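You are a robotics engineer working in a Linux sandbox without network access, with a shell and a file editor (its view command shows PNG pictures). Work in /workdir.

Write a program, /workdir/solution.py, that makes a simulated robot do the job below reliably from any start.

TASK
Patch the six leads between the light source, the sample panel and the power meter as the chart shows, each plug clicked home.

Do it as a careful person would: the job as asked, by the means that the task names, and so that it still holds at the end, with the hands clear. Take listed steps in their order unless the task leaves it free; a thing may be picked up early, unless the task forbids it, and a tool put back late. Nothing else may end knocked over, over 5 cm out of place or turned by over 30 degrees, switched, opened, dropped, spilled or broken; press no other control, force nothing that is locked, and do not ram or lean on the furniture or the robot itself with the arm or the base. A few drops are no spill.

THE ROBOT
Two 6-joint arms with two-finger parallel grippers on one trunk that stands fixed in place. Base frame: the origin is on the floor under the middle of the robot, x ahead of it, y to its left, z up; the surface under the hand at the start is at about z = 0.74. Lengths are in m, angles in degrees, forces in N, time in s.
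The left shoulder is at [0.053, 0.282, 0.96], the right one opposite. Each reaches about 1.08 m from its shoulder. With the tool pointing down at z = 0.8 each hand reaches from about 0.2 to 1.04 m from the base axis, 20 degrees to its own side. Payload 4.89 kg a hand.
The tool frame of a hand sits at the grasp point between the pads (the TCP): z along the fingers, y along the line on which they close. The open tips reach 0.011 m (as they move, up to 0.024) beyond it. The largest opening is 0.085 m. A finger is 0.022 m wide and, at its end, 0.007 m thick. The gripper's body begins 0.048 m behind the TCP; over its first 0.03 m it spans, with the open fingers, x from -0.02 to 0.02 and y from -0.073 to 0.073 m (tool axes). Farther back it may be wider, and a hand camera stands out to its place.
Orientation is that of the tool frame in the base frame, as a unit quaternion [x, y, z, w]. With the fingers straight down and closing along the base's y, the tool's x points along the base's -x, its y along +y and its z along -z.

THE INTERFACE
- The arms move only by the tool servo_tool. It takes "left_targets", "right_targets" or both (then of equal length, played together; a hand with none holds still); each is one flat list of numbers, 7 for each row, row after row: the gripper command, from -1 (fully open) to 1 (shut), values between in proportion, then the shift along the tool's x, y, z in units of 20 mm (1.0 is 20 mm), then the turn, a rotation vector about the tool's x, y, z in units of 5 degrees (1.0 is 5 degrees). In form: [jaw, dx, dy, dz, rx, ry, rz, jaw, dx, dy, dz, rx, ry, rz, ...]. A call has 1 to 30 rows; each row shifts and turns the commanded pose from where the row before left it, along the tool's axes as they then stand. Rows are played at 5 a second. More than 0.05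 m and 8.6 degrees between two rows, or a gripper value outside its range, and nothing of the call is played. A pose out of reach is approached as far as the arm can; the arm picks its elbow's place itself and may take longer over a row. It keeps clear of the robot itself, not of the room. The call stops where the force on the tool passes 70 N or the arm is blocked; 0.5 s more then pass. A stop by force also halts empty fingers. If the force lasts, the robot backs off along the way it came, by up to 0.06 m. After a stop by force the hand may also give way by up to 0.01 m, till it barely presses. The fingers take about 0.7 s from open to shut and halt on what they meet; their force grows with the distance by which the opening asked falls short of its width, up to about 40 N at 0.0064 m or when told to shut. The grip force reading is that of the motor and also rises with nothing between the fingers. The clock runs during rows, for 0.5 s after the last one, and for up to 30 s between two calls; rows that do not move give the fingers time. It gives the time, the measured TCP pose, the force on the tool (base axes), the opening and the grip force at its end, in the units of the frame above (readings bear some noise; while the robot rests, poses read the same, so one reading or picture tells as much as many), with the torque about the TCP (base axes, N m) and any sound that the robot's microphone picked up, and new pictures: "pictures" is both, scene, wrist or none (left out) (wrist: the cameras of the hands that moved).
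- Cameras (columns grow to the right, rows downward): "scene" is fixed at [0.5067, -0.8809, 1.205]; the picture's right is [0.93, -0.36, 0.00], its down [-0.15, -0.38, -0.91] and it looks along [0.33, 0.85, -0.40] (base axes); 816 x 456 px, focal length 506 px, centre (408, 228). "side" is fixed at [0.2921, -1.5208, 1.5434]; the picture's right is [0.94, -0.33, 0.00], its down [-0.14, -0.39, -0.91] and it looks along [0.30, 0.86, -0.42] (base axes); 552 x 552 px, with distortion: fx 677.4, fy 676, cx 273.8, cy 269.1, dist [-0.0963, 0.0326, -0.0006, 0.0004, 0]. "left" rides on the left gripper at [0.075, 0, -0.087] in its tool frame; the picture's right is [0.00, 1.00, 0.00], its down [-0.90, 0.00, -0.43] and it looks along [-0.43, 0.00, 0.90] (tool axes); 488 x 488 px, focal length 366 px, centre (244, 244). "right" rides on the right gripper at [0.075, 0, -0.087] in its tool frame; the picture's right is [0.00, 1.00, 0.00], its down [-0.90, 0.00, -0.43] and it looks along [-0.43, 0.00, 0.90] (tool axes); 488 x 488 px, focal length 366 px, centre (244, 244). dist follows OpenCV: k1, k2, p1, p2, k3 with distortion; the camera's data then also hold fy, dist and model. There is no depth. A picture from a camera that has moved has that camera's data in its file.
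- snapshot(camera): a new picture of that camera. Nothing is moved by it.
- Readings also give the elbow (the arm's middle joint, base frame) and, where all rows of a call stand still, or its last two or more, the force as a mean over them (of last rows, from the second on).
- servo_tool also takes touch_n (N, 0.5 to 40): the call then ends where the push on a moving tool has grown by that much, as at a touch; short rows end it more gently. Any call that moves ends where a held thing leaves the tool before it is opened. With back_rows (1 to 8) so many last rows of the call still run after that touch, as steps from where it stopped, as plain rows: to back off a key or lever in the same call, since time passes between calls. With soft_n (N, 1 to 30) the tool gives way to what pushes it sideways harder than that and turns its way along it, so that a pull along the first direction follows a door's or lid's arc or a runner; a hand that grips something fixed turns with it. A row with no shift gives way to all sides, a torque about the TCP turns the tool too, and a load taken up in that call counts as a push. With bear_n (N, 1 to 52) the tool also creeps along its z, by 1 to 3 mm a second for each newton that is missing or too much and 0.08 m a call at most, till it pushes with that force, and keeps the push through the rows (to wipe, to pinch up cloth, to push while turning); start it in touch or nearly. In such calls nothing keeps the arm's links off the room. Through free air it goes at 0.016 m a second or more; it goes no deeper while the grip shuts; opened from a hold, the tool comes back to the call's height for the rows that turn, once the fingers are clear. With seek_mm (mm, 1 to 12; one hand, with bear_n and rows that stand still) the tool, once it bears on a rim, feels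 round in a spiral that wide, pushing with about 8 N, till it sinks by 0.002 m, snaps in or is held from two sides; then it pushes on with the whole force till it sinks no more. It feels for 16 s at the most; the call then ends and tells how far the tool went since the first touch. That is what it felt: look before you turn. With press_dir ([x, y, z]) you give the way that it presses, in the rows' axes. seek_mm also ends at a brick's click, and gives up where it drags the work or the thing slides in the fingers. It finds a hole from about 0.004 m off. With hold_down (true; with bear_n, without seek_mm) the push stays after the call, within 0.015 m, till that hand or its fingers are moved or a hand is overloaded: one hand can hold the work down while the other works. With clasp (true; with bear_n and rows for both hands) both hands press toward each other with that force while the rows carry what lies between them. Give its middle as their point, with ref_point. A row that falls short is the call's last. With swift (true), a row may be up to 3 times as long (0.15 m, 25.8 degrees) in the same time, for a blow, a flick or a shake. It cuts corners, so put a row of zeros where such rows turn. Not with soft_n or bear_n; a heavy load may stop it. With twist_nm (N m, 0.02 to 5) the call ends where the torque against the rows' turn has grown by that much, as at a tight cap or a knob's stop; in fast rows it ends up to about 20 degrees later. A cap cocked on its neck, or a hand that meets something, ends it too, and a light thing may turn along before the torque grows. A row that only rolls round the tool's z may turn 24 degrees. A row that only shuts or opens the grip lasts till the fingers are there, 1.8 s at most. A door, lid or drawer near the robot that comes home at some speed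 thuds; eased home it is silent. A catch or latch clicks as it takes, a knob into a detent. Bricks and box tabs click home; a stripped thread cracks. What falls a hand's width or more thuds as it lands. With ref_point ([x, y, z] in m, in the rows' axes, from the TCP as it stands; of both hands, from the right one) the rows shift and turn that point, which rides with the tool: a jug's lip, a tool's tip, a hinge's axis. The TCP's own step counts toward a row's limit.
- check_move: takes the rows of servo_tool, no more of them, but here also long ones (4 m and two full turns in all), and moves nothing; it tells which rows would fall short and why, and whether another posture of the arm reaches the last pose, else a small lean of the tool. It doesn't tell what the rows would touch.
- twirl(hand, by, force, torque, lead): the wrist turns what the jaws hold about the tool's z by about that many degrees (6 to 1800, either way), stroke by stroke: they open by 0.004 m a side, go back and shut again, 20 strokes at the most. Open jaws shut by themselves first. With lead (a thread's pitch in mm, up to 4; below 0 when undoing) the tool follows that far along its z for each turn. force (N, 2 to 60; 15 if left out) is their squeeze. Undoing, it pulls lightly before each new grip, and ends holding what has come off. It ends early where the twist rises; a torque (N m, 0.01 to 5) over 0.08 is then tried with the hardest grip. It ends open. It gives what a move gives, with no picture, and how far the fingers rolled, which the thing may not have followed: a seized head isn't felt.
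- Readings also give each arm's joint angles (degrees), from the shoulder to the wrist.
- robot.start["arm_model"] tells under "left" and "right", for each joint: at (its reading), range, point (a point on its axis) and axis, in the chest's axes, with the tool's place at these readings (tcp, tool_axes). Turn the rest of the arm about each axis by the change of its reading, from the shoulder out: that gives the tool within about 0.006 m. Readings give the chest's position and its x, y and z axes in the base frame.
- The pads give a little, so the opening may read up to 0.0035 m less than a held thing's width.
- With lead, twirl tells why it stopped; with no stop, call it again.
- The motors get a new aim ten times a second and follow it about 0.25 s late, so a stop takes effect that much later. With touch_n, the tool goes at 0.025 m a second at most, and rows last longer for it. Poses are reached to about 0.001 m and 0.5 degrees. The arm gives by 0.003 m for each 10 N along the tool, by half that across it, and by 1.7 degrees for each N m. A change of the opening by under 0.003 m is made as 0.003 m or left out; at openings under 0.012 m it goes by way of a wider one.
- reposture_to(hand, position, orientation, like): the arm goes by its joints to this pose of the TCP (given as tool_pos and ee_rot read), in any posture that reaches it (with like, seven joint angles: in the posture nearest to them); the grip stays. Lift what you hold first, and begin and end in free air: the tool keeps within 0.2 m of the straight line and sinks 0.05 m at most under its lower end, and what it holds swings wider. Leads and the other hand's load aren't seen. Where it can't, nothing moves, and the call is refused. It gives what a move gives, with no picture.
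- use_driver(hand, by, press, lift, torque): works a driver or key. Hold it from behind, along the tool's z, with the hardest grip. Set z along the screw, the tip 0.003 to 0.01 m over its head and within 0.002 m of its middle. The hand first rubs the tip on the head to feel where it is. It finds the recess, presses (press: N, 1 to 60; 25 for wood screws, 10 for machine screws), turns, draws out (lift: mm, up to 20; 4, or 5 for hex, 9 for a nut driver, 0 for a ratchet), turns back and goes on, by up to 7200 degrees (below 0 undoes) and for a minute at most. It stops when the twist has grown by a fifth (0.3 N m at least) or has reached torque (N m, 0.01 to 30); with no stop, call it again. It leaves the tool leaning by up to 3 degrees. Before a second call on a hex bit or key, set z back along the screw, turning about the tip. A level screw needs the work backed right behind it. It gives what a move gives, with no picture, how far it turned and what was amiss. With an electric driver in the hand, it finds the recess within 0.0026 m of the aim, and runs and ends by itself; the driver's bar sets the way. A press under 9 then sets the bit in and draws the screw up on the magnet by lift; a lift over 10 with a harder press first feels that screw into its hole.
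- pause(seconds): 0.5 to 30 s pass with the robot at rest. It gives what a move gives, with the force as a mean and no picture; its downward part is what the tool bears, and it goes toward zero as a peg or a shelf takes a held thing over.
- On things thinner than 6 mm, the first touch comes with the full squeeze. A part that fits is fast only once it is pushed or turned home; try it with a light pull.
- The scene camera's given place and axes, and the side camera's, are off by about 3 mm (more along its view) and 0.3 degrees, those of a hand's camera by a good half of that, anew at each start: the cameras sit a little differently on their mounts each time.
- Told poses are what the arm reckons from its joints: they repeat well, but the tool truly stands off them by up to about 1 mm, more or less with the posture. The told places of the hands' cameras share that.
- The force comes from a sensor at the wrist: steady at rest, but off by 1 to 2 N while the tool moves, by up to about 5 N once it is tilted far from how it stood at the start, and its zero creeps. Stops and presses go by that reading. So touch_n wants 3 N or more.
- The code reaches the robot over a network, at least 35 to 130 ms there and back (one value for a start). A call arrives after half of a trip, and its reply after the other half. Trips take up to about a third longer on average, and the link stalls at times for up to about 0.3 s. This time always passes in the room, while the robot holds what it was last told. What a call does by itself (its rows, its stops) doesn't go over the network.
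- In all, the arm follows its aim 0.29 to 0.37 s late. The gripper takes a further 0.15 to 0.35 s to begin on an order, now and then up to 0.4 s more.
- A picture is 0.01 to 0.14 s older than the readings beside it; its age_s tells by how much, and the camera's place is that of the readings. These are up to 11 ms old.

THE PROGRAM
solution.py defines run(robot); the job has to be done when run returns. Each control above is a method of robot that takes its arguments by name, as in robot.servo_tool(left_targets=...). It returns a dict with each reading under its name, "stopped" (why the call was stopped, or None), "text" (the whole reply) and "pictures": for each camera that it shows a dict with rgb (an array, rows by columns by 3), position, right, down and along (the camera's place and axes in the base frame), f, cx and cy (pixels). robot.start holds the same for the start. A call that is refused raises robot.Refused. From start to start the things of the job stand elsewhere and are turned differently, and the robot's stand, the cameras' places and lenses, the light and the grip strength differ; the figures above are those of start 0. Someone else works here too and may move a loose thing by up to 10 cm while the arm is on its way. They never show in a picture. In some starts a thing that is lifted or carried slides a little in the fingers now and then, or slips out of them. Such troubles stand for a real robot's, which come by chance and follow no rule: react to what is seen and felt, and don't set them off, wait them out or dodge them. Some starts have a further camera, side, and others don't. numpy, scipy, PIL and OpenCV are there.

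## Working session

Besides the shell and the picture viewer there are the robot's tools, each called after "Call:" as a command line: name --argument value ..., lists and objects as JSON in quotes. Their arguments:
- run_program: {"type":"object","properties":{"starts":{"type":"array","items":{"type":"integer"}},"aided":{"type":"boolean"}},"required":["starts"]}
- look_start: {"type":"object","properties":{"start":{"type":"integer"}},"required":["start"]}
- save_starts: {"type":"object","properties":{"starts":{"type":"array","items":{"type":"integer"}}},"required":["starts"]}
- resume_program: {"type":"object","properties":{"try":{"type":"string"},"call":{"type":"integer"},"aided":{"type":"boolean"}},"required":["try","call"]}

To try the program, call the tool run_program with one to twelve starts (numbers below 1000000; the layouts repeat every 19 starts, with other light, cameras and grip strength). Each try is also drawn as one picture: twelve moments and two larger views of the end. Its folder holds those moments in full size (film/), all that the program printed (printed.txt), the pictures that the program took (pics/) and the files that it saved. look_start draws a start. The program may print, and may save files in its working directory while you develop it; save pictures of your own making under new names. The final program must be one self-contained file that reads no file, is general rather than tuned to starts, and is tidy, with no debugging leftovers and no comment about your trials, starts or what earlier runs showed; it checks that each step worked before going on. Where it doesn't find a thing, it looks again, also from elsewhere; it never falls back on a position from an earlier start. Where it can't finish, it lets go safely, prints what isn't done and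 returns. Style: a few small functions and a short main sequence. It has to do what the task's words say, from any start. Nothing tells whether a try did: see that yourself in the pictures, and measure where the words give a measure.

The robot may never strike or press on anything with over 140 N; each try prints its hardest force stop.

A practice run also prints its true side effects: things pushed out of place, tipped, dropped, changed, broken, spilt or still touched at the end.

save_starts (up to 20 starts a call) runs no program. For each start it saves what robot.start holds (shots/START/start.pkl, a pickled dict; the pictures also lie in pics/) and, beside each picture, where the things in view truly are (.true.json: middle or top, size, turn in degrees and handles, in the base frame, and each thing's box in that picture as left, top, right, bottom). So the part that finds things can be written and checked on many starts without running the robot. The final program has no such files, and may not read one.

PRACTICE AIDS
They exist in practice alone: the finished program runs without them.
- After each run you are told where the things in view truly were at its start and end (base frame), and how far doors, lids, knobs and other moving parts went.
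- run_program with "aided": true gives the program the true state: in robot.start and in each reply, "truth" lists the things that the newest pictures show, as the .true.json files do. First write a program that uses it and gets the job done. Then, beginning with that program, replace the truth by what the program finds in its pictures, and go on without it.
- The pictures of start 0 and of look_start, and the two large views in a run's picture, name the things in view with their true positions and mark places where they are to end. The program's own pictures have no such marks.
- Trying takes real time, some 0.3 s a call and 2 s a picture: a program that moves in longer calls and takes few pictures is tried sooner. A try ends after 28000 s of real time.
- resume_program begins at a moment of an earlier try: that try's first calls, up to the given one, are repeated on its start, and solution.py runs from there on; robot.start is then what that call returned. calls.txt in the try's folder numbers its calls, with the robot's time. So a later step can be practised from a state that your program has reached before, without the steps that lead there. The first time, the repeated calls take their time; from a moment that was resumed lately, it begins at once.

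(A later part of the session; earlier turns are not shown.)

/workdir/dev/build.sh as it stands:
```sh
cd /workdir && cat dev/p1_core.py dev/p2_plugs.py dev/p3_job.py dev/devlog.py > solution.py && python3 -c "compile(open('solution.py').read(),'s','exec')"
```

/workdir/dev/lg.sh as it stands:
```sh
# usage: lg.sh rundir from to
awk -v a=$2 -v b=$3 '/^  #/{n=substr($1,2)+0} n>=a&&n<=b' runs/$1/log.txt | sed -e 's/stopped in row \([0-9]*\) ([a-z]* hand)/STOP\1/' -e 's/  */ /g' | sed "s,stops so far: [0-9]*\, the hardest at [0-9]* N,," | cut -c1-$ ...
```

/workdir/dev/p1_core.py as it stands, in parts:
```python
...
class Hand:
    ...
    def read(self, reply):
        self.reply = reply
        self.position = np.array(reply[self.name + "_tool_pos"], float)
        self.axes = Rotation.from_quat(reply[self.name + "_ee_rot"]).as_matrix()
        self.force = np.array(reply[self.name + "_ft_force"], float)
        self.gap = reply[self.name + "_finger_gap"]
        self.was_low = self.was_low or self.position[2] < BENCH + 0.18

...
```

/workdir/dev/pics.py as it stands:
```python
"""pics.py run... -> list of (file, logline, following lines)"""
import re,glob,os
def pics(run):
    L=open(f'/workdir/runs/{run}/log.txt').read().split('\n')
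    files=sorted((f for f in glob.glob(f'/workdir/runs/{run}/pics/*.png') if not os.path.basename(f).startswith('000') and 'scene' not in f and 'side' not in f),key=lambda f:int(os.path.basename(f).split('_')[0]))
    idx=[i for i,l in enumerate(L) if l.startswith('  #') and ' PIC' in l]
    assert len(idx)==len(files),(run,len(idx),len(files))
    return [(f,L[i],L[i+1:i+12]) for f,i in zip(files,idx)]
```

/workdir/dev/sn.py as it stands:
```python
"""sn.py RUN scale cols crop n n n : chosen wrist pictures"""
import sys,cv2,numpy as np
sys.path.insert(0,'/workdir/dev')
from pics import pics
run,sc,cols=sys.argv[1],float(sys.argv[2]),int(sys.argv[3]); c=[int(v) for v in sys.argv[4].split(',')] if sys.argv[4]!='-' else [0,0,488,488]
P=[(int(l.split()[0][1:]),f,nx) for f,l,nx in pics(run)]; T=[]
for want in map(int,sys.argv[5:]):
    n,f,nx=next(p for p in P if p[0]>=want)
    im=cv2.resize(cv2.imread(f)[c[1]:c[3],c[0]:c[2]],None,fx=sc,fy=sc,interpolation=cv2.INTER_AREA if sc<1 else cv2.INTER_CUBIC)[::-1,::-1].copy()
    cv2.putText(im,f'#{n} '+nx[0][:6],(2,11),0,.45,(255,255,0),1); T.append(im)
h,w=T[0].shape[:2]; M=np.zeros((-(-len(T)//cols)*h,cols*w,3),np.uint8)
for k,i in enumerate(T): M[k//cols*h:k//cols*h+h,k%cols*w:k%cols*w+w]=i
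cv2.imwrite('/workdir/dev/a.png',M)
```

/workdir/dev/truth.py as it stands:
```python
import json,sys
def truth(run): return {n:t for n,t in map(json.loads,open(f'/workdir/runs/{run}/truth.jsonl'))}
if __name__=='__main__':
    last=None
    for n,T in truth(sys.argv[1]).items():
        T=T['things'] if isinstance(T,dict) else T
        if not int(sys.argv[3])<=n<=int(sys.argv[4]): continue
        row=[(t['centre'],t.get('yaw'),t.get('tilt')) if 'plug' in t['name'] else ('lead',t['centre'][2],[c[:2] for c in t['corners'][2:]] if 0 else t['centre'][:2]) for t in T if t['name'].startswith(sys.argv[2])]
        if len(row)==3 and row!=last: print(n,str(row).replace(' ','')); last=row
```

View /workdir/dev/a.png

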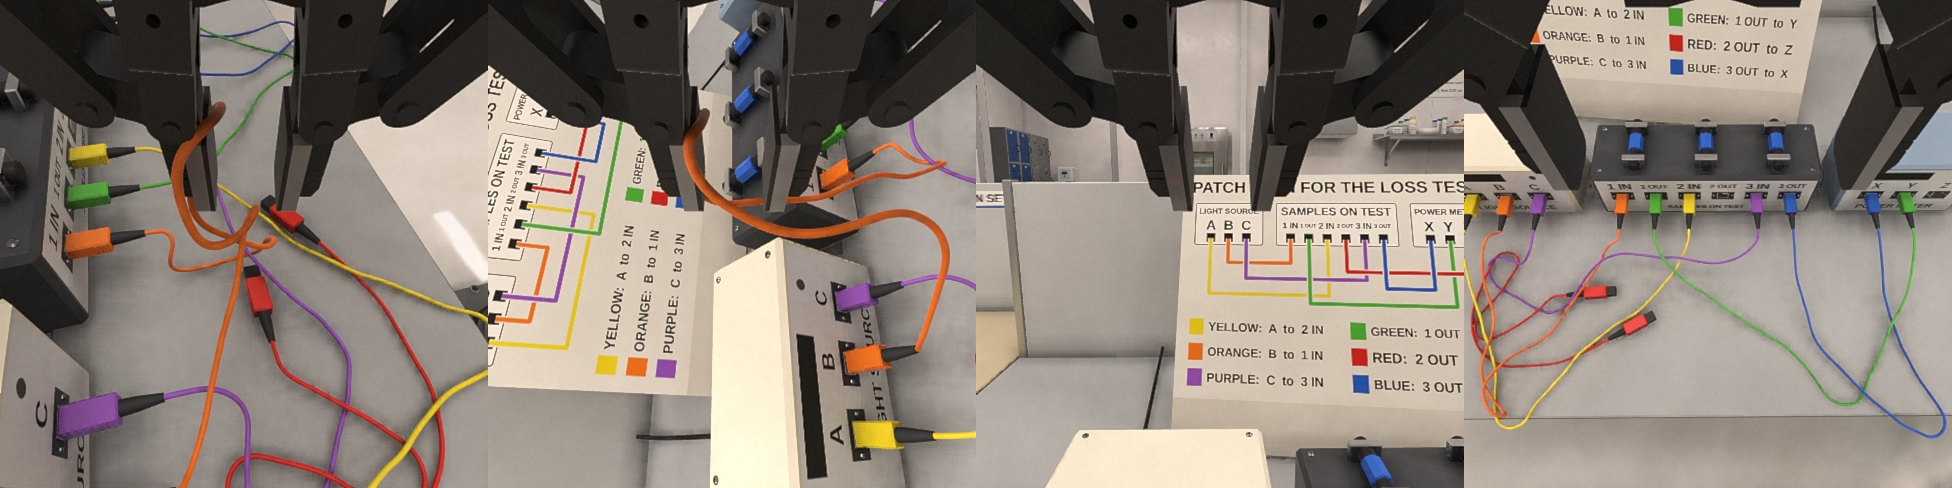

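```bash
cd /workdir; mkdir -p dev/v10; cp dev/p?_*.py dev/v10/; sh dev/build.sh; python3 -c "
print([(s,s%19) for s in (155,174,193,156,175,160,179,163,182,152,157,171)])"
```

```text
[(155, 3), (174, 3), (193, 3), (156, 4), (175, 4), (160, 8), (179, 8), (163, 11), (182, 11), (152, 0), (157, 5), (171, 0)]
```

Call:
run_program --starts '[155,174,193,156,175,160,179,163,182,152,157,171]' --aided true

```text
start 155: the program ran to its end; ended at 1201 s after 382 calls; force stops 0; side effects: none; picture: runs/033_start155/film.png
truly, at the start (base frame, m): yellow test lead middle [0.565, 0.093, 0.662]; yellow test plug middle [0.628, -0.044, 0.745], turned -159.0 degrees; yellow test plug middle [0.627, 0.031, 0.746], turned -137.0 degrees; orange test lead middle [0.763, -0.52, 0.742]; orange test plug middle [0.794, -0.325, 0.745], turned -13.0 degrees; orange test plug middle [0.81, -0.396, 0.745], turned -13.0 degrees; purple test lead middle [0.769, 0.085, 0.742]; purple test plug middle [0.772, -0.112, 0.745], turned -165.0 degrees; purple test plug middle [0.786, -0.041, 0.745], turned -165.0 degrees; green test lead middle [0.699, -0.424, 0.742]; green test plug middle [0.712, -0.225, 0.745], turned -19.0 degrees; green test plug middle [0.721, -0.297, 0.745], turned -19.0 degrees; red test lead middle [0.724, 0.116, 0.742]; red test plug middle [0.703, -0.082, 0.745], turned 178.0 degrees; red test plug middle [0.737, -0.019, 0.745], turned 178.0 degrees; blue test lead middle [0.607, -0.465, 0.741]
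truly, at the end (base frame, m): yellow test lead middle [0.704, 0.005, 0.752]; yellow test plug middle [0.835, -0.128, 0.786], turned -90.0 degrees; yellow test plug middle [0.836, 0.155, 0.786], turned -90.0 degrees; orange test lead middle [0.748, -0.066, 0.766]; orange test plug middle [0.836, -0.04, 0.786], turned -90.0 degrees; orange test plug middle [0.835, 0.111, 0.786], turned -89.0 degrees; purple test lead middle [0.771, -0.009, 0.755]; purple test plug middle [0.835, -0.216, 0.786], turned -90.0 degrees; purple test plug middle [0.836, 0.068, 0.786], turned -89.0 degrees; green test lead middle [0.708, -0.267, 0.756]; green test plug middle [0.836, -0.084, 0.786], turned -90.0 degrees; green test plug middle [0.835, -0.412, 0.786], turned -90.0 degrees; red test lead middle [0.709, -0.263, 0.755]; red test plug middle [0.835, -0.456, 0.786], turned -90.0 degrees; red test plug middle [0.835, -0.172, 0.786], turned -91.0 degrees; blue test lead middle [0.691, -0.288, 0.754]
Freeing the right hand: stopped in row 1 (right hand): the held thing left the tool; the commanded pose is now the measured one
All six leads are patched.

start 174: the program ran to its end; ended at 1143 s after 360 calls; force stops 0; side effects: none; picture: runs/033_start174/film.png
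truly, at the start (base frame, m): yellow test lead middle [0.565, 0.094, 0.662]; yellow test plug middle [0.628, -0.044, 0.745], turned -159.0 degrees; yellow test plug middle [0.627, 0.031, 0.746], turned -137.0 degrees; orange test lead middle [0.763, -0.52, 0.742]; orange test plug middle [0.794, -0.325, 0.745], turned -13.0 degrees; orange test plug middle [0.81, -0.395, 0.745], turned -13.0 degrees; purple test lead middle [0.769, 0.085, 0.742]; purple test plug middle [0.772, -0.112, 0.745], turned -165.0 degrees; purple test plug middle [0.786, -0.041, 0.745], turned -165.0 degrees; green test lead middle [0.699, -0.424, 0.742]; green test plug middle [0.712, -0.225, 0.745], turned -19.0 degrees; green test plug middle [0.721, -0.297, 0.745], turned -19.0 degrees; red test lead middle [0.724, 0.116, 0.742]; red test plug middle [0.703, -0.082, 0.745], turned 178.0 degrees; red test plug middle [0.737, -0.018, 0.745], turned 178.0 degrees; blue test lead middle [0.607, -0.465, 0.741]
truly, at the end (base frame, m): yellow test lead middle [0.691, 0.027, 0.754]; yellow test plug middle [0.835, -0.128, 0.785], turned -91.0 degrees; yellow test plug middle [0.836, 0.156, 0.786], turned -90.0 degrees; orange test lead middle [0.739, -0.02, 0.766]; orange test plug middle [0.836, -0.04, 0.786], turned -89.0 degrees; orange test plug middle [0.836, 0.112, 0.786], turned -90.0 degrees; purple test lead middle [0.71, -0.034, 0.756]; purple test plug middle [0.836, -0.216, 0.786], turned -90.0 degrees; purple test plug middle [0.836, 0.068, 0.786], turned -89.0 degrees; green test lead middle [0.701, -0.26, 0.755]; green test plug middle [0.835, -0.084, 0.786], turned -90.0 degrees; green test plug middle [0.836, -0.412, 0.786], turned -90.0 degrees; red test lead middle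 [0.726, -0.249, 0.759]; red test plug middle [0.836, -0.456, 0.786], turned -90.0 degrees; red test plug middle [0.835, -0.172, 0.786], turned -91.0 degrees; blue test lead middle [0.696, -0.378, 0.753]
Freeing the right hand: stopped in row 1 (right hand): the force on the tool changed by as much as was asked; the commanded pose now lies on the row's line, as far along as the tool got
All six leads are patched.

start 193: the program ran to its end; ended at 1025 s after 336 calls; force stops 0; side effects: none; picture: runs/033_start193/film.png
truly, at the start (base frame, m): yellow test lead middle [0.565, 0.093, 0.662]; yellow test plug middle [0.628, -0.044, 0.745], turned -159.0 degrees; yellow test plug middle [0.627, 0.031, 0.746], turned -137.0 degrees; orange test lead middle [0.763, -0.52, 0.742]; orange test plug middle [0.794, -0.325, 0.745], turned -13.0 degrees; orange test plug middle [0.81, -0.396, 0.745], turned -13.0 degrees; purple test lead middle [0.769, 0.085, 0.742]; purple test plug middle [0.772, -0.112, 0.745], turned -165.0 degrees; purple test plug middle [0.786, -0.041, 0.745], turned -165.0 degrees; green test lead middle [0.699, -0.424, 0.742]; green test plug middle [0.712, -0.225, 0.745], turned -19.0 degrees; green test plug middle [0.721, -0.297, 0.745], turned -19.0 degrees; red test lead middle [0.724, 0.116, 0.742]; red test plug middle [0.703, -0.082, 0.745], turned 178.0 degrees; red test plug middle [0.737, -0.019, 0.745], turned 178.0 degrees; blue test lead middle [0.607, -0.465, 0.741]
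truly, at the end (base frame, m): yellow test lead middle [0.698, -0.002, 0.755]; yellow test plug middle [0.835, -0.128, 0.785], turned -90.0 degrees; yellow test plug middle [0.836, 0.155, 0.786], turned -90.0 degrees; orange test lead middle [0.75, -0.032, 0.768]; orange test plug middle [0.836, -0.04, 0.786], turned -90.0 degrees; orange test plug middle [0.836, 0.111, 0.786], turned -89.0 degrees; purple test lead middle [0.778, -0.011, 0.756]; purple test plug middle [0.835, -0.216, 0.786], turned -90.0 degrees; purple test plug middle [0.836, 0.068, 0.786], turned -90.0 degrees; green test lead middle [0.701, -0.263, 0.752]; green test plug middle [0.836, -0.084, 0.786], turned -90.0 degrees; green test plug middle [0.835, -0.412, 0.786], turned -90.0 degrees; red test lead middle [0.708, -0.264, 0.756]; red test plug middle [0.835, -0.456, 0.786], turned -90.0 degrees; red test plug middle [0.835, -0.172, 0.786], turned -90.0 degrees; blue test lead middle [0.701, -0.385, 0.753]
Freeing the right hand: the cable is taut or the plug is lost
All six leads are patched.

start 156: the program ran to its end; ended at 1073 s after 349 calls; force stops 0; side effects: none; picture: runs/033_start156/film.png
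truly, at the start (base frame, m): yellow test lead middle [0.688, 0.266, 0.742]; yellow test plug middle [0.67, 0.065, 0.745], turned 179.0 degrees; yellow test plug middle [0.703, 0.129, 0.745], turned 179.0 degrees; orange test lead middle [0.834, -0.287, 0.745]; orange test plug middle [0.85, -0.094, 0.745], turned -7.0 degrees; orange test plug middle [0.874, -0.162, 0.745], turned -7.0 degrees; purple test lead middle [0.84, 0.154, 0.742]; purple test plug middle [0.793, -0.028, 0.745], turned 155.0 degrees; purple test plug middle [0.85, 0.017, 0.745], turned 155.0 degrees; green test lead middle [0.86, -0.446, 0.742]; green test plug middle [0.83, -0.249, 0.745], turned 5.0 degrees; green test plug middle [0.867, -0.311, 0.745], turned 5.0 degrees; red test lead middle [0.746, 0.258, 0.742]; red test plug middle [0.744, 0.059, 0.745], turned -177.0 degrees; red test plug middle [0.772, 0.126, 0.745], turned -177.0 degrees; blue test lead middle [0.628, -0.36, 0.702]
truly, at the end (base frame, m): yellow test lead middle [0.739, 0.08, 0.756]; yellow test plug middle [0.886, -0.078, 0.786], turned -90.0 degrees; yellow test plug middle [0.886, 0.205, 0.786], turned -90.0 degrees; orange test lead middle [0.743, 0.072, 0.758]; orange test plug middle [0.885, 0.009, 0.786], turned -89.0 degrees; orange test plug middle [0.886, 0.162, 0.786], turned -90.0 degrees; purple test lead middle [0.784, -0.001, 0.753]; purple test plug middle [0.886, -0.166, 0.786], turned -90.0 degrees; purple test plug middle [0.886, 0.117, 0.786], turned -90.0 degrees; green test lead middle [0.756, -0.182, 0.754]; green test plug middle [0.885, -0.034, 0.786], turned -90.0 degrees; green test plug middle [0.885, -0.362, 0.786], turned -91.0 degrees; red test lead middle [0.744, -0.238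, 0.755]; red test plug middle [0.885, -0.406, 0.786], turned -90.0 degrees; red test plug middle [0.885, -0.122, 0.786], turned -90.0 degrees; blue test lead middle [0.735, -0.314, 0.755]
All six leads are patched.

start 175: the program ran to its end; ended at 1115 s after 365 calls; force stops 0; side effects: none; picture: runs/033_start175/film.png
truly, at the start (base frame, m): yellow test lead middle [0.688, 0.266, 0.742]; yellow test plug middle [0.67, 0.065, 0.745], turned 179.0 degrees; yellow test plug middle [0.703, 0.129, 0.745], turned 179.0 degrees; orange test lead middle [0.834, -0.287, 0.745]; orange test plug middle [0.85, -0.094, 0.745], turned -7.0 degrees; orange test plug middle [0.874, -0.162, 0.745], turned -7.0 degrees; purple test lead middle [0.84, 0.154, 0.742]; purple test plug middle [0.793, -0.028, 0.745], turned 155.0 degrees; purple test plug middle [0.85, 0.017, 0.745], turned 155.0 degrees; green test lead middle [0.86, -0.446, 0.742]; green test plug middle [0.83, -0.249, 0.745], turned 5.0 degrees; green test plug middle [0.867, -0.311, 0.745], turned 5.0 degrees; red test lead middle [0.746, 0.258, 0.742]; red test plug middle [0.744, 0.059, 0.745], turned -177.0 degrees; red test plug middle [0.772, 0.126, 0.745], turned -177.0 degrees; blue test lead middle [0.628, -0.36, 0.702]
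truly, at the end (base frame, m): yellow test lead middle [0.74, 0.08, 0.756]; yellow test plug middle [0.885, -0.078, 0.786], turned -90.0 degrees; yellow test plug middle [0.886, 0.205, 0.786], turned -90.0 degrees; orange test lead middle [0.738, 0.111, 0.761]; orange test plug middle [0.886, 0.01, 0.786], turned -90.0 degrees; orange test plug middle [0.886, 0.161, 0.786], turned -90.0 degrees; purple test lead middle [0.829, 0.012, 0.757]; purple test plug middle [0.885, -0.166, 0.786], turned -90.0 degrees; purple test plug middle [0.886, 0.117, 0.786], turned -90.0 degrees; green test lead middle [0.749, -0.215, 0.755]; green test plug middle [0.886, -0.034, 0.786], turned -90.0 degrees; green test plug middle [0.885, -0.362, 0.786], turned -90.0 degrees; red test lead middle [0.74, -0.249, 0.756]; red test plug middle [0.885, -0.407, 0.786], turned -90.0 degrees; red test plug middle [0.886, -0.123, 0.786], turned -90.0 degrees; blue test lead middle [0.735, -0.314, 0.756]
All six leads are patched.

start 160: the program ran to its end; ended at 1404 s after 476 calls; force stops 0; side effects: none; picture: runs/033_start160/film.png
truly, at the start (base frame, m): yellow test lead middle [0.565, 0.04, 0.662]; yellow test plug middle [0.627, -0.098, 0.745], turned -159.0 degrees; yellow test plug middle [0.627, -0.022, 0.746], turned -137.0 degrees; orange test lead middle [0.794, -0.344, 0.742]; orange test plug middle [0.763, -0.158, 0.745], turned 20.0 degrees; orange test plug middle [0.815, -0.208, 0.745], turned 20.0 degrees; purple test lead middle [0.717, 0.11, 0.742]; purple test plug middle [0.795, -0.072, 0.745], turned -153.0 degrees; purple test plug middle [0.794, 0.001, 0.745], turned -153.0 degrees; green test lead middle [0.697, -0.392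, 0.742]; green test plug middle [0.71, -0.197, 0.745], turned -25.0 degrees; green test plug middle [0.711, -0.269, 0.745], turned -25.0 degrees; red test lead middle [0.65, 0.191, 0.742]; red test plug middle [0.735, 0.01, 0.745], turned -151.0 degrees; red test plug middle [0.731, 0.083, 0.745], turned -151.0 degrees; blue test lead middle [0.648, -0.43, 0.742]
truly, at the end (base frame, m): yellow test lead middle [0.749, 0.001, 0.771]; yellow test plug middle [0.835, -0.079, 0.786], turned -88.0 degrees; yellow test plug middle [0.836, 0.205, 0.786], turned -89.0 degrees; orange test lead middle [0.747, 0.006, 0.759]; orange test plug middle [0.836, 0.01, 0.786], turned -90.0 degrees; orange test plug middle [0.836, 0.161, 0.786], turned -89.0 degrees; purple test lead middle [0.749, -0.029, 0.77]; purple test plug middle [0.835, -0.166, 0.786], turned -91.0 degrees; purple test plug middle [0.835, 0.117, 0.786], turned -90.0 degrees; green test lead middle [0.713, -0.226, 0.759]; green test plug middle [0.836, -0.034, 0.786], turned -90.0 degrees; green test plug middle [0.835, -0.362, 0.786], turned -90.0 degrees; red test lead middle [0.754, -0.195, 0.779]; red test plug middle [0.835, -0.123, 0.786], turned -89.0 degrees; red test plug middle [0.835, -0.406, 0.785], turned 90.0 degrees; blue test lead middle [0.695, -0.29, 0.759]
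Freeing the right hand: the cable is taut or the plug is lost
All six leads are patched.

start 179: the program ran to its end; ended at 1140 s after 387 calls; force stops 0; side effects: none; picture: runs/033_start179/film.png
truly, at the start (base frame, m): yellow test lead middle [0.565, 0.04, 0.662]; yellow test plug middle [0.627, -0.098, 0.745], turned -160.0 degrees; yellow test plug middle [0.627, -0.022, 0.746], turned -137.0 degrees; orange test lead middle [0.794, -0.344, 0.742]; orange test plug middle [0.763, -0.158, 0.745], turned 20.0 degrees; orange test plug middle [0.815, -0.208, 0.745], turned 20.0 degrees; purple test lead middle [0.717, 0.11, 0.742]; purple test plug middle [0.795, -0.072, 0.745], turned -153.0 degrees; purple test plug middle [0.794, 0.001, 0.745], turned -153.0 degrees; green test lead middle [0.697, -0.392, 0.742]; green test plug middle [0.71, -0.197, 0.745], turned -25.0 degrees; green test plug middle [0.711, -0.269, 0.745], turned -25.0 degrees; red test lead middle [0.65, 0.191, 0.742]; red test plug middle [0.735, 0.01, 0.745], turned -151.0 degrees; red test plug middle [0.731, 0.083, 0.745], turned -151.0 degrees; blue test lead middle [0.648, -0.43, 0.742]
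truly, at the end (base frame, m): yellow test lead middle [0.689, 0.067, 0.753]; yellow test plug middle [0.836, -0.078, 0.786], turned -90.0 degrees; yellow test plug middle [0.836, 0.205, 0.786], turned -90.0 degrees; orange test lead middle [0.746, 0.011, 0.761]; orange test plug middle [0.836, 0.01, 0.786], turned -90.0 degrees; orange test plug middle [0.836, 0.161, 0.786], turned -90.0 degrees; purple test lead middle [0.76, 0.001, 0.758]; purple test plug middle [0.835, -0.167, 0.786], turned -89.0 degrees; purple test plug middle [0.836, 0.118, 0.786], turned -90.0 degrees; green test lead middle [0.709, -0.223, 0.758]; green test plug middle [0.836, -0.034, 0.786], turned -90.0 degrees; green test plug middle [0.835, -0.362, 0.786], turned -90.0 degrees; red test lead middle [0.768, -0.2, 0.778]; red test plug middle [0.836, -0.122, 0.786], turned -90.0 degrees; red test plug middle [0.835, -0.406, 0.786], turned -90.0 degrees; blue test lead middle [0.683, -0.312, 0.754]
Freeing the right hand: stopped in row 1 (right hand): the held thing left the tool; the commanded pose is now the measured one
Freeing the right hand: stopped in row 1 (right hand): the held thing left the tool; the commanded pose is now the measured one
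All six leads are patched.

start 163: the program ran to its end; ended at 1091 s after 393 calls; force stops 0; side effects: none; picture: runs/033_start163/film.png
truly, at the start (base frame, m): yellow test lead middle [0.665, 0.138, 0.742]; yellow test plug middle [0.669, -0.063, 0.745], turned -175.0 degrees; yellow test plug middle [0.695, 0.004, 0.745], turned -175.0 degrees; orange test lead middle [0.785, -0.371, 0.742]; orange test plug middle [0.846, -0.184, 0.745], turned -24.0 degrees; orange test plug middle [0.85, -0.255, 0.745], turned -23.0 degrees; purple test lead middle [0.847, 0.092, 0.743]; purple test plug middle [0.818, -0.095, 0.745], turned 167.0 degrees; purple test plug middle [0.864, -0.039, 0.745], turned 167.0 degrees; green test lead middle [0.773, -0.414, 0.743]; green test plug middle [0.761, -0.214, 0.745], turned -1.0 degrees; green test plug middle [0.79, -0.284, 0.745], turned -7.0 degrees; red test lead middle [0.79, 0.006, 0.742]; red test plug middle [0.683, -0.162, 0.745], turned 151.0 degrees; red test plug middle [0.742, -0.12, 0.745], turned 151.0 degrees; blue test lead middle [0.712, -0.477, 0.742]
truly, at the end (base frame, m): yellow test lead middle [0.802, -0.113, 0.763]; yellow test plug middle [0.886, -0.178, 0.786], turned -90.0 degrees; yellow test plug middle [0.886, 0.106, 0.786], turned -90.0 degrees; orange test lead middle [0.813, -0.112, 0.763]; orange test plug middle [0.885, 0.061, 0.786], turned -89.0 degrees; orange test plug middle [0.885, -0.09, 0.786], turned -91.0 degrees; purple test lead middle [0.795, -0.144, 0.757]; purple test plug middle [0.885, -0.266, 0.786], turned -91.0 degrees; purple test plug middle [0.886, 0.018, 0.786], turned -90.0 degrees; green test lead middle [0.815, -0.28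, 0.764]; green test plug middle [0.885, -0.134, 0.786], turned -89.0 degrees; green test plug middle [0.886, -0.462, 0.786], turned -90.0 degrees; red test lead middle [0.747, -0.363, 0.755]; red test plug middle [0.886, -0.506, 0.786], turned -90.0 degrees; red test plug middle [0.886, -0.222, 0.786], turned -90.0 degrees; blue test lead middle [0.745, -0.427, 0.752]
All six leads are patched.

start 182: the program ran to its end; ended at 1005 s after 330 calls; force stops 0; side effects: none; picture: runs/033_start182/film.png
truly, at the start (base frame, m): yellow test lead middle [0.665, 0.138, 0.742]; yellow test plug middle [0.669, -0.064, 0.745], turned -175.0 degrees; yellow test plug middle [0.695, 0.004, 0.745], turned -175.0 degrees; orange test lead middle [0.785, -0.372, 0.742]; orange test plug middle [0.845, -0.185, 0.745], turned -24.0 degrees; orange test plug middle [0.85, -0.255, 0.745], turned -23.0 degrees; purple test lead middle [0.847, 0.092, 0.743]; purple test plug middle [0.818, -0.096, 0.745], turned 167.0 degrees; purple test plug middle [0.864, -0.04, 0.745], turned 167.0 degrees; green test lead middle [0.773, -0.415, 0.743]; green test plug middle [0.761, -0.214, 0.745], turned -2.0 degrees; green test plug middle [0.79, -0.284, 0.745], turned -7.0 degrees; red test lead middle [0.79, 0.006, 0.742]; red test plug middle [0.683, -0.162, 0.745], turned 151.0 degrees; red test plug middle [0.742, -0.12, 0.745], turned 151.0 degrees; blue test lead middle [0.712, -0.477, 0.742]
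truly, at the end (base frame, m): yellow test lead middle [0.76, -0.079, 0.755]; yellow test plug middle [0.885, -0.178, 0.786], turned -90.0 degrees; yellow test plug middle [0.886, 0.105, 0.786], turned -90.0 degrees; orange test lead middle [0.801, -0.11, 0.761]; orange test plug middle [0.885, 0.061, 0.786], turned -88.0 degrees; orange test plug middle [0.885, -0.09, 0.786], turned -91.0 degrees; purple test lead middle [0.801, -0.158, 0.759]; purple test plug middle [0.885, -0.267, 0.786], turned -90.0 degrees; purple test plug middle [0.886, 0.018, 0.786], turned -90.0 degrees; green test lead middle [0.804, -0.278, 0.764]; green test plug middle [0.885, -0.134, 0.786], turned -90.0 degrees; green test plug middle [0.885, -0.463, 0.785], turned -90.0 degrees; red test lead middle [0.739, -0.356, 0.754]; red test plug middle [0.885, -0.506, 0.786], turned -90.0 degrees; red test plug middle [0.885, -0.222, 0.786], turned -90.0 degrees; blue test lead middle [0.744, -0.427, 0.753]
All six leads are patched.

start 152: the program ran to its end; ended at 2917 s after 938 calls; force stops 0; side effects: none; picture: runs/033_start152/film.png
truly, at the start (base frame, m): yellow test lead middle [0.669, 0.237, 0.742]; yellow test plug middle [0.682, 0.036, 0.745], turned -172.0 degrees; yellow test plug middle [0.705, 0.105, 0.745], turned -172.0 degrees; orange test lead middle [0.804, -0.302, 0.743]; orange test plug middle [0.814, -0.108, 0.745], turned -8.0 degrees; orange test plug middle [0.837, -0.177, 0.745], turned -8.0 degrees; purple test lead middle [0.878, 0.256, 0.742]; purple test plug middle [0.831, 0.064, 0.745], turned 170.0 degrees; purple test plug middle [0.874, 0.123, 0.745], turned 170.0 degrees; green test lead middle [0.789, -0.448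, 0.742]; green test plug middle [0.751, -0.252, 0.745], turned 7.0 degrees; green test plug middle [0.791, -0.313, 0.745], turned 7.0 degrees; red test lead middle [0.76, 0.072, 0.742]; red test plug middle [0.69, -0.115, 0.745], turned 164.0 degrees; red test plug middle [0.739, -0.061, 0.745], turned 164.0 degrees; blue test lead middle [0.672, -0.422, 0.742]
truly, at the end (base frame, m): yellow test lead middle [0.738, 0.079, 0.755]; yellow test plug middle [0.886, -0.078, 0.786], turned -90.0 degrees; yellow test plug middle [0.886, 0.206, 0.786], turned -90.0 degrees; orange test lead middle [0.762, 0.008, 0.757]; orange test plug middle [0.886, 0.161, 0.786], turned -90.0 degrees; orange test plug middle [0.886, 0.01, 0.786], turned -90.0 degrees; purple test lead middle [0.846, 0.062, 0.78]; purple test plug middle [0.885, -0.166, 0.786], turned -92.0 degrees; purple test plug middle [0.886, 0.118, 0.786], turned -90.0 degrees; green test lead middle [0.792, -0.244, 0.755]; green test plug middle [0.886, -0.034, 0.786], turned -90.0 degrees; green test plug middle [0.827, -0.483, 0.749], turned -94.0 degrees; red test lead middle [0.75, -0.226, 0.754]; red test plug middle [0.885, -0.406, 0.786], turned -90.0 degrees; red test plug middle [0.885, -0.122, 0.786], turned -90.0 degrees; blue test lead middle [0.799, -0.313, 0.784]
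Not patched: Y

start 157: the program ran to its end; ended at 1061 s after 344 calls; force stops 0; side effects: none; picture: runs/033_start157/film.png
truly, at the start (base frame, m): yellow test lead middle [0.669, 0.296, 0.743]; yellow test plug middle [0.646, 0.096, 0.745], turned 177.0 degrees; yellow test plug middle [0.682, 0.159, 0.745], turned 176.0 degrees; orange test lead middle [0.705, -0.352, 0.743]; orange test plug middle [0.796, -0.178, 0.745], turned -31.0 degrees; orange test plug middle [0.791, -0.249, 0.745], turned -32.0 degrees; purple test lead middle [0.767, 0.179, 0.742]; purple test plug middle [0.742, -0.017, 0.745], turned -177.0 degrees; purple test plug middle [0.771, 0.049, 0.745], turned -177.0 degrees; green test lead middle [0.741, -0.226, 0.744]; green test plug middle [0.645, -0.057, 0.745], turned 26.0 degrees; green test plug middle [0.702, -0.102, 0.745], turned 26.0 degrees; red test lead middle [0.699, 0.214, 0.742]; red test plug middle [0.708, 0.015, 0.745], turned -173.0 degrees; red test plug middle [0.733, 0.084, 0.745], turned -173.0 degrees; blue test lead middle [0.619, -0.381, 0.742]
truly, at the end (base frame, m): yellow test lead middle [0.688, 0.127, 0.756]; yellow test plug middle [0.836, -0.028, 0.786], turned -90.0 degrees; yellow test plug middle [0.836, 0.255, 0.786], turned -90.0 degrees; orange test lead middle [0.727, 0.059, 0.755]; orange test plug middle [0.836, 0.059, 0.786], turned -90.0 degrees; orange test plug middle [0.836, 0.212, 0.786], turned -90.0 degrees; purple test lead middle [0.75, 0.093, 0.752]; purple test plug middle [0.835, -0.116, 0.786], turned -90.0 degrees; purple test plug middle [0.836, 0.167, 0.786], turned -90.0 degrees; green test lead middle [0.753, -0.181, 0.761];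 green test plug middle [0.835, -0.312, 0.786], turned -90.0 degrees; green test plug middle [0.836, 0.016, 0.786], turned -90.0 degrees; red test lead middle [0.723, -0.149, 0.758]; red test plug middle [0.835, -0.356, 0.786], turned -90.0 degrees; red test plug middle [0.835, -0.072, 0.786], turned -91.0 degrees; blue test lead middle [0.726, -0.261, 0.754]
All six leads are patched.

start 171: the program ran to its end; ended at 1088 s after 359 calls; force stops 0; side effects: none; picture: runs/033_start171/film.png
truly, at the start (base frame, m): yellow test lead middle [0.669, 0.237, 0.742]; yellow test plug middle [0.682, 0.036, 0.745], turned -172.0 degrees; yellow test plug middle [0.705, 0.105, 0.745], turned -172.0 degrees; orange test lead middle [0.804, -0.302, 0.743]; orange test plug middle [0.814, -0.108, 0.745], turned -8.0 degrees; orange test plug middle [0.837, -0.177, 0.745], turned -8.0 degrees; purple test lead middle [0.878, 0.256, 0.742]; purple test plug middle [0.831, 0.064, 0.745], turned 170.0 degrees; purple test plug middle [0.874, 0.123, 0.745], turned 170.0 degrees; green test lead middle [0.789, -0.448, 0.742]; green test plug middle [0.751, -0.252, 0.745], turned 7.0 degrees; green test plug middle [0.791, -0.313, 0.745], turned 7.0 degrees; red test lead middle [0.76, 0.072, 0.742]; red test plug middle [0.69, -0.115, 0.745], turned 164.0 degrees; red test plug middle [0.739, -0.061, 0.745], turned 164.0 degrees; blue test lead middle [0.672, -0.422, 0.742]
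truly, at the end (base frame, m): yellow test lead middle [0.739, 0.081, 0.755]; yellow test plug middle [0.885, -0.078, 0.786], turned -90.0 degrees; yellow test plug middle [0.886, 0.205, 0.786], turned -90.0 degrees; orange test lead middle [0.758, 0.012, 0.756]; orange test plug middle [0.886, 0.161, 0.786], turned -90.0 degrees; orange test plug middle [0.886, 0.01, 0.786], turned -90.0 degrees; purple test lead middle [0.847, 0.062, 0.779]; purple test plug middle [0.885, -0.166, 0.786], turned -91.0 degrees; purple test plug middle [0.886, 0.118, 0.786], turned -90.0 degrees; green test lead middle [0.756, -0.212, 0.756]; green test plug middle [0.886, -0.034, 0.786], turned -90.0 degrees; green test plug middle [0.885, -0.362, 0.786], turned -91.0 degrees; red test lead middle [0.755, -0.218, 0.756]; red test plug middle [0.885, -0.406, 0.786], turned -90.0 degrees; red test plug middle [0.885, -0.122, 0.786], turned -90.0 degrees; blue test lead middle [0.734, -0.278, 0.759]
Freeing the right hand: stopped in row 1 (right hand): the held thing left the tool; the commanded pose is now the measured one
All six leads are patched.
```

```bash
cd /workdir; python3 dev/jx.py 033_start152 | cut -c1-220
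```

```text
Traceback (most recent call last):
  File "/workdir/dev/jx.py", line 37, in <module>
    elif w[0]=='inspect': min(map(float,w[-2:]))<0.8 and jobs[-1].append(l)
                          ~~~^^^^^^^^^^^^^^^^^^^
ValueError: could not convert string to float: 'A'
```

```bash
cd /workdir; python3 - <<'E'
s=open('dev/jx.py').read()
s=s.replace("min(map(float,w[-2:]))<0.8 and jobs[-1].append(l)","(w[-1]=='None' or float(w[-1])>0.7) and jobs[-1].append(l)")
open('dev/jx.py','w').write(s)
E
python3 dev/jx.py 033_start152 | cut -c1-220; python3 dev/truth.py 033_start152 green 0 2000 | cut -c1-160 | tail -70
```

```text
== 033_start152: 60 jobs, t=2917.0, Not patched: Y
  #272 green Y r (0.79,-0.31,97 X) nose g11.6
  #284 green Y r (0.80,-0.27,96) draw hold!f0.70b0.00
  #307 green Y r (0.79,-0.44,-2 X) boot g8.4
  #321 green Y r (0.75,-0.45,-12) g17.6
  #368 green Y r (0.76,-0.43,-6) g18.0
  #395 green Y r (0.76,-0.41,-4) g18.0
  #422 green Y r (0.77,-0.43,-4) nose g13.6
  #436 green Y r (0.77,-0.45,-4) g18.0
  #463 green Y r (0.77,-0.43,-2) g18.0
  #490 green Y r (0.79,-0.44,-1) g18.0
  #517 green Y r (0.80,-0.46,-2) g18.0
  #544 green Y r (0.81,-0.47,-3) g18.0
  #571 green Y r (0.83,-0.46,2) g18.0
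  #598 green Y r (0.84,-0.48,1) g18.0
  #625 green Y r (0.84,-0.50,-2) g18.0
  #652 green Y r (0.84,-0.48,3) g18.0
  #679 green Y r (0.84,-0.49,1) g18.0
  #706 green Y r (0.84,-0.47,4) cable61 g2.0
  #720 green Y r (0.83,-0.44,2) g18.0
  #747 green Y r (0.81,-0.45,1) g18.0
  #788 green Y r (0.84,-0.46,0) g18.0
  #815 green Y r (0.84,-0.48,-1) cable76 g1.6
  #829 green Y r (0.82,-0.45,-2) g17.6
  #856 green Y r (0.83,-0.46,-2) g18.0
  #883 green Y r (0.83,-0.48,-5) g18.0 inspect Y None inspect Y None inspect Y None inspect Y None
2 [('lead',0.742,[0.789,-0.448]),([0.751,-0.252,0.745],7.0,90),([0.791,-0.313,0.745],7.0,90)]
282 [('lead',0.742,[0.798,-0.424]),([0.751,-0.252,0.745],7.0,90),([0.798,-0.268,0.745],7.0,90)]
295 [('lead',0.75,[0.816,-0.41]),([0.749,-0.252,0.745],-1.0,90),([0.845,-0.362,0.806],-90.0,90)]
303 [('lead',0.75,[0.807,-0.418]),([0.749,-0.252,0.745],-1.0,90),([0.791,-0.44,0.75],-93.0,82)]
317 [('lead',0.749,[0.789,-0.414]),([0.75,-0.252,0.745],-1.0,90),([0.749,-0.454,0.749],-103.0,88)]
343 [('lead',0.757,[0.77,-0.237]),([0.846,-0.035,0.806],-90.0,90),([0.749,-0.451,0.748],-101.0,89)]
350 [('lead',0.754,[0.779,-0.236]),([0.886,-0.034,0.786],-90.0,90),([0.749,-0.451,0.748],-101.0,89)]
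364 [('lead',0.755,[0.781,-0.229]),([0.886,-0.034,0.786],-90.0,90),([0.759,-0.434,0.749],-96.0,90)]
377 [('lead',0.755,[0.781,-0.229]),([0.886,-0.034,0.786],-90.0,90),([0.758,-0.434,0.749],-96.0,90)]
391 [('lead',0.755,[0.785,-0.221]),([0.886,-0.034,0.786],-90.0,90),([0.761,-0.414,0.749],-93.0,90)]
404 [('lead',0.754,[0.785,-0.222]),([0.886,-0.034,0.786],-90.0,90),([0.761,-0.414,0.749],-94.0,90)]
418 [('lead',0.754,[0.785,-0.228]),([0.886,-0.034,0.786],-90.0,90),([0.765,-0.435,0.749],-94.0,90)]
432 [('lead',0.754,[0.783,-0.235]),([0.886,-0.034,0.786],-90.0,90),([0.769,-0.453,0.749],-94.0,90)]
459 [('lead',0.755,[0.785,-0.228]),([0.886,-0.034,0.786],-90.0,90),([0.772,-0.433,0.749],-92.0,90)]
486 [('lead',0.754,[0.787,-0.232]),([0.886,-0.034,0.786],-90.0,90),([0.786,-0.445,0.749],-91.0,90)]
513 [('lead',0.754,[0.788,-0.238]),([0.886,-0.034,0.786],-90.0,90),([0.795,-0.461,0.749],-91.0,90)]
526 [('lead',0.754,[0.788,-0.237]),([0.886,-0.034,0.786],-90.0,90),([0.795,-0.46,0.749],-91.0,90)]
540 [('lead',0.754,[0.79,-0.241]),([0.886,-0.034,0.786],-90.0,90),([0.81,-0.472,0.749],-92.0,90)]
567 [('lead',0.755,[0.793,-0.24]),([0.886,-0.034,0.786],-90.0,90),([0.828,-0.464,0.749],-88.0,90)]
594 [('lead',0.755,[0.795,-0.246]),([0.886,-0.034,0.786],-90.0,90),([0.837,-0.481,0.749],-89.0,90)]
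607 [('lead',0.755,[0.795,-0.246]),([0.886,-0.034,0.786],-90.0,90),([0.837,-0.48,0.749],-89.0,90)]
621 [('lead',0.756,[0.794,-0.254]),([0.886,-0.034,0.786],-90.0,90),([0.84,-0.498,0.749],-92.0,90)]
648 [('lead',0.756,[0.793,-0.247]),([0.886,-0.034,0.786],-90.0,90),([0.842,-0.477,0.749],-87.0,90)]
661 [('lead',0.756,[0.793,-0.247]),([0.886,-0.034,0.786],-90.0,90),([0.842,-0.477,0.749],-86.0,90)]
675 [('lead',0.755,[0.793,-0.254]),([0.886,-0.034,0.786],-90.0,90),([0.839,-0.495,0.749],-89.0,90)]
688 [('lead',0.755,[0.793,-0.254]),([0.886,-0.034,0.786],-90.0,90),([0.838,-0.495,0.749],-89.0,90)]
702 [('lead',0.756,[0.792,-0.246]),([0.886,-0.034,0.786],-90.0,90),([0.84,-0.475,0.749],-85.0,90)]
716 [('lead',0.755,[0.793,-0.227]),([0.886,-0.034,0.786],-90.0,90),([0.83,-0.441,0.749],-88.0,90)]
729 [('lead',0.755,[0.793,-0.227]),([0.886,-0.034,0.786],-90.0,90),([0.83,-0.441,0.749],-87.0,90)]
743 [('lead',0.755,[0.79,-0.232]),([0.886,-0.034,0.786],-90.0,90),([0.813,-0.454,0.749],-89.0,90)]
756 [('lead',0.755,[0.79,-0.232]),([0.886,-0.034,0.786],-90.0,90),([0.813,-0.455,0.749],-89.0,90)]
770 [('lead',0.755,[0.79,-0.24]),([0.886,-0.034,0.786],-90.0,90),([0.818,-0.473,0.749],-92.0,90)]
784 [('lead',0.755,[0.793,-0.239]),([0.886,-0.034,0.786],-90.0,90),([0.837,-0.465,0.749],-90.0,90)]
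797 [('lead',0.755,[0.793,-0.238]),([0.886,-0.034,0.786],-90.0,90),([0.837,-0.465,0.749],-90.0,90)]
811 [('lead',0.755,[0.794,-0.245]),([0.886,-0.034,0.786],-90.0,90),([0.84,-0.482,0.749],-91.0,90)]
825 [('lead',0.755,[0.792,-0.23]),([0.886,-0.034,0.786],-90.0,90),([0.817,-0.449,0.749],-92.0,90)]
838 [('lead',0.755,[0.792,-0.23]),([0.886,-0.034,0.786],-90.0,90),([0.816,-0.448,0.749],-90.0,90)]
852 [('lead',0.755,[0.793,-0.235]),([0.886,-0.034,0.786],-90.0,90),([0.825,-0.464,0.749],-93.0,90)]
865 [('lead',0.755,[0.793,-0.235]),([0.886,-0.034,0.786],-90.0,90),([0.825,-0.463,0.749],-92.0,90)]
879 [('lead',0.755,[0.792,-0.244]),([0.886,-0.034,0.786],-90.0,90),([0.827,-0.483,0.749],-95.0,90)]
892 [('lead',0.755,[0.792,-0.244]),([0.886,-0.034,0.786],-90.0,90),([0.827,-0.483,0.749],-94.0,90)]
```

```bash
cd /workdir; sh dev/lg.sh 033_start152 283 305 170; sh dev/lg.sh 033_start152 433 462 170; python3 dev/sn.py 033_start152 1.3 4 124,100,364,400 284 295 307 321 368 436 598 883
```

```text
 #283 t=826.1 r n=10 p=[ 0.7148 -0.0998 1.11 ] a=[-0.1 0.3 0. ] f=[-0.3 0.8 -0.6] g=85.2 {'touch_n': 9.0} 
 #284 t=827.2 r n=2 p=[ 0.7147 -0.0998 1.11 ] a=[-0.2 0.3 0. ] f=[-0.5 0.7 -1. ] g=85.2 PIC 
survey g(0.797,-0.267,96,0.7) g(0.750,-0.252,96,0.6)
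JOB green Y right 0.0 0.0
 #285 t=831.6 r n=17 p=[ 0.7972 -0.2716 0.8352] a=[96.8 9.9 0.1] f=[-1. 1. -0.5] g=19.2 PIC 
close (0.7980,-0.2678,96.4,0.82,False)
grasp 0.0 0.0
 #286 t=833.1 r n=3 p=[ 0.7981 -0.272 0.7856] a=[96.3 9.9 0.1] f=[-1. 1.2 -1. ] g=19.2 
 #287 t=834.9 r n=1 p=[ 0.7993 -0.2713 0.7663] a=[96.3 9.9 0.1] f=[-1.1 0.6 0.5] g=19.2 {'touch_n': 4} STOP1: TOUCH 
touch 1.0
 #288 t=835.8 r n=1 p=[ 0.7981 -0.272 0.7683] a=[96.3 9.9 -0.1] f=[-0.3 1.1 -1.1] g=19.2 
 #289 t=837.5 r n=1 p=[ 0.7981 -0.2721 0.7683] a=[96.7 10.2 -0.1] f=[-1. 1.1 -0.7] g=14.4 
gap 14.4
draw on
 #290 t=838.5 r n=1 p=[ 0.798 -0.272 0.7785] a=[96.8 10.3 -0. ] f=[-0.1 0.6 -0.7] g=14.4 {'touch_n': 9.0} 
 #291 t=841.2 r n=2 p=[ 0.7926 -0.2226 0.78 ] a=[96.2 10.3 -0.2] f=[-0.6 0.8 -0.9] g=14.4 {'touch_n': 9.0} 
 #292 t=844.7 r n=2 p=[ 0.7929 -0.2221 0.8503] a=[96.2 10.3 -0.2] f=[-0.7 0.9 -1.7] g=14.4 {'touch_n': 9.0} 
 #293 t=851.0 r n=12 p=[ 0.8155 -0.3619 0.849 ] a=[-0.3 10.2 -0.3] f=[-0.8 2.4 -1.2] g=14.4 {'touch_n': 9.0} 
 #294 t=852.9 r n=1 p=[ 0.8401 -0.3622 0.8292] a=[-0.8 10.2 0.2] f=[-1.5 1.9 -0.6] g=14.4 {'touch_n': 9.0} 
 #295 t=854.0 r n=2 p=[ 0.84 -0.3622 0.8294] a=[-0.8 10.2 0.2] f=[-1.3 1.7 -0.9] g=14.4 PIC 
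hold green [290.1 344.4] [0.45 0.1867 0.8295] [-0.091 -0.0004] foreign 0.705 blunt 0.00
 #296 t=855.7 r n=1 p=[ 0.8346 -0.3615 0.8493] a=[-0.8 10.2 0.2] f=[-0.9 1.6 -1.2] g=14.4 {'touch_n': 9.0} 
 #297 t=860.0 r n=3 p=[ 0.7915 -0.4406 0.8489] a=[-0.2 10.1 -0.2] f=[-0.9 2.1 -0.8] g=14.4 {'touch_n': 9.0} 
 #298 t=863.3 r n=2 p=[ 0.791 -0.4405 0.7825] a=[-0.7 10.7 0.1] f=[-0.8 1.3 -0.7] g=14.4 {'touch_n': 9.0} 
 #299 t=864.8 r n=1 p=[ 0.7906 -0.4403 0.7708] a=[-0.2 10.6 0. ] f=[-1. 0.7 1.7] g=14.4 {'touch_n': 3} STOP1: TOUCH 
 #300 t=866.1 r n=1 p=[ 0.7905 -0.4404 0.7704] a=[-0.2 10.4 0. ] f=[-0.9 1.5 -0.4] g=21.2 
 #301 t=868.8 r n=2 p=[ 0.7907 -0.4405 0.8205] a=[-0.2 10.4 0. ] f=[-1.2 1.3 -1.4] g=21.2 {'touch_n': 9.0} 
 #302 t=873.1 r n=3 p=[ 0.805 -0.4399 0.91 ] a=[-0.2 10.4 0. ] f=[-0.8 1.3 -1.6] g=21.2 {'touch_n': 9.0} 
 #303 t=874.1 r n=2 p=[ 0.805 -0.44 0.9099] a=[-0.2 10.4 0. ] f=[-1. 1.4 -1.5] g=21.2 PIC 
 #304 t=891.1 r n=12 p=[ 0.7168 -0.1003 1.1102] a=[ 0.2 -0. 0. ] f=[-0.7 0.6 -0.9] g=85.2 {'touch_n': 9.0} 
 #305 t=892.1 r n=2 p=[ 0.7167 -0.1003 1.1102] a=[0.2 0. 0.1] f=[-1. 0.5 -1.1] g=85.2 PIC 
 #433 t=1275.5 r n=12 p=[ 0.7165 -0.0994 1.1083] a=[-0.2 -0.3 -0.3] f=[-0.1 0.9 -0.8] g=85.2 {'touch_n': 9.0} 
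 #434 t=1276.6 r n=2 p=[ 0.7165 -0.0994 1.1082] a=[-0.2 -0.3 -0.3] f=[-0.1 0.9 -0.7] g=85.2 PIC 
 #435 t=1278.0 r n=3 p=[ 0.7151 -0.0998 1.1115] a=[ 0.2 0.3 -21.7] f=[ 0.4 1.1 -1. ] g=85.2 
 #436 t=1279.1 r n=2 p=[ 0.7147 -0.1 1.1106] a=[ 0.2 0.3 -21.7] f=[ 0.1 1. -1.3] g=85.2 PIC 
survey g(0.769,-0.456,-5,0.5)
JOB green Y right 0.0 -0.0
 #437 t=1282.6 r n=13 p=[ 0.7637 -0.4571 0.8361] a=[-5.2 10.1 -0.3] f=[-0.6 1.4 -0.3] g=18.8 PIC 
close (0.7707,-0.4529,-4.5,0.85,False)
grasp 0.0 -0.0
 #438 t=1284.0 r n=3 p=[ 0.766 -0.4519 0.7859] a=[-4.1 9.7 0.2] f=[-0.6 1.7 -0.4] g=18.8 
 #439 t=1285.9 r n=1 p=[ 0.7668 -0.453 0.7664] a=[-4.5 10.1 -0.3] f=[-0.3 1.2 0.6] g=18.8 {'touch_n': 4} STOP1: TOUCH 
touch 1.1
 #440 t=1286.8 r n=1 p=[ 0.7667 -0.4525 0.7684] a=[-4.6 10.2 0.2] f=[-0.1 1.5 -0.9] g=18.8 
 #441 t=1288.1 r n=1 p=[ 0.7667 -0.4524 0.7685] a=[-4.6 10.2 0.2] f=[-0.2 1.6 -0.6] g=18.0 
gap 18.0
 #442 t=1289.3 r n=1 p=[ 0.7667 -0.4524 0.7685] a=[-4.6 10.2 0.2] f=[ 0. 1.6 -0.7] g=21.6 
 #443 t=1292.0 r n=2 p=[ 0.7671 -0.4523 0.8186] a=[-4.6 10.2 0.2] f=[-0.5 1.7 -1.2] g=21.6 {'touch_n': 9.0} 
 #444 t=1296.7 r n=3 p=[ 0.8049 -0.4524 0.9097] a=[-4.6 10.2 0.2] f=[-0.5 0.8 -1. ] g=21.6 {'touch_n': 9.0} 
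 #445 t=1297.7 r n=2 p=[ 0.8049 -0.4523 0.9097] a=[-4.6 10.2 0.2] f=[-0.3 1.2 -0.9] g=21.6 PIC 
 #446 t=1315.0 r n=12 p=[ 0.7168 -0.1004 1.1107] a=[-0.2 -0.2 -0.2] f=[-0.1 0.8 -1. ] g=85.2 {'touch_n': 9.0} 
 #447 t=1316.1 r n=2 p=[ 0.7167 -0.1005 1.1107] a=[-0.2 -0.2 -0.2] f=[-0.5 0.9 -0.8] g=85.2 PIC 
 #448 t=1318.4 r n=3 p=[ 0.715 -0.1017 1.1093] a=[ 0.4 -0.1 -21.7] f=[ 0.5 1.2 -1.2] g=85.2 
 #449 t=1320.3 r n=2 p=[ 0.7154 -0.1005 1.1095] a=[ 0.4 -0.1 -21.7] f=[ 0.2 0.9 -1. ] g=85.2 PIC 
survey g(0.769,-0.456,-5,0.4)
JOB green Y right -0.024 -0.0
 #450 t=1323.8 r n=13 p=[ 0.7678 -0.457 0.8348] a=[-5. 0. -0.1] f=[-0.3 0.7 -0.4] g=19.2 PIC 
close (0.7699,-0.4529,-4.5,0.87,False)
grasp -0.024 -0.0
slide (0.773,-0.433,-4)
 #451 t=1325.2 r n=3 p=[ 0.7459 -0.4507 0.7831] a=[-4.6 0. -0.1] f=[-0.4 0.8 -0.9] g=14.4 
 #452 t=1327.0 r n=1 p=[ 0.7459 -0.4507 0.7648] a=[-4.6 0. -0.1] f=[-0.4 1. -0.7] g=14.4 {'touch_n': 4} STOP1: TOUCH 
touch 1.1
 #453 t=1327.8 r n=1 p=[ 0.7461 -0.4508 0.7669] a=[-4.6 0. -0.1] f=[ 0.1 1.4 -0.9] g=14.4 
 #454 t=1329.1 r n=1 p=[ 0.746 -0.4508 0.767 ] a=[-4.6 0.1 0.3] f=[ 0. 1.3 -0.8] g=8.4 
gap 8.4
 #455 t=1330.8 r n=5 p=[ 0.7497 -0.4311 0.7686] a=[-4.6 0. -0.1] f=[-0.2 0.6 -0.7] g=8.4 {'touch_n': 12} 
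 #456 t=1332.1 r n=1 p=[ 0.7498 -0.431 0.7688] a=[-4.6 0. -0.1] f=[-0.2 0.6 -0.8] g=16.0 
 #457 t=1334.8 r n=2 p=[ 0.75 -0.4308 0.8185] a=[-4.6 0. -0.1] f=[-0.1 0.9 -0.7] g=16.0 {'touch_n': 9.0} 
 #458 t=1339.7 r n=4 p=[ 0.8041 -0.4309 0.9107] a=[-4.6 0. -0.1] f=[-0.3 1.3 -1.3] g=16.0 {'touch_n': 9.0} 
 #459 t=1340.8 r n=2 p=[ 0.804 -0.431 0.9106] a=[-4.6 0. -0.1] f=[-0.7 1.3 -0.6] g=16.0 PIC 
 #460 t=1357.3 r n=12 p=[ 0.7147 -0.1007 1.1095] a=[ 0.2 -0.2 -0.2] f=[-0.3 1.1 -1. ] g=85.2 {'touch_n': 9.0} 
 #461 t=1358.4 r n=2 p=[ 0.7147 -0.1007 1.1096] a=[ 0.2 -0.2 -0.2] f=[-0.3 0.9 -0.9] g=85.2 PIC 
 #462 t=1359.8 r n=3 p=[ 0.7147 -0.1001 1.1103] a=[ -0.3 0.5 -21.7] f=[ 0.1 1.3 -1.1] g=85.2 
```

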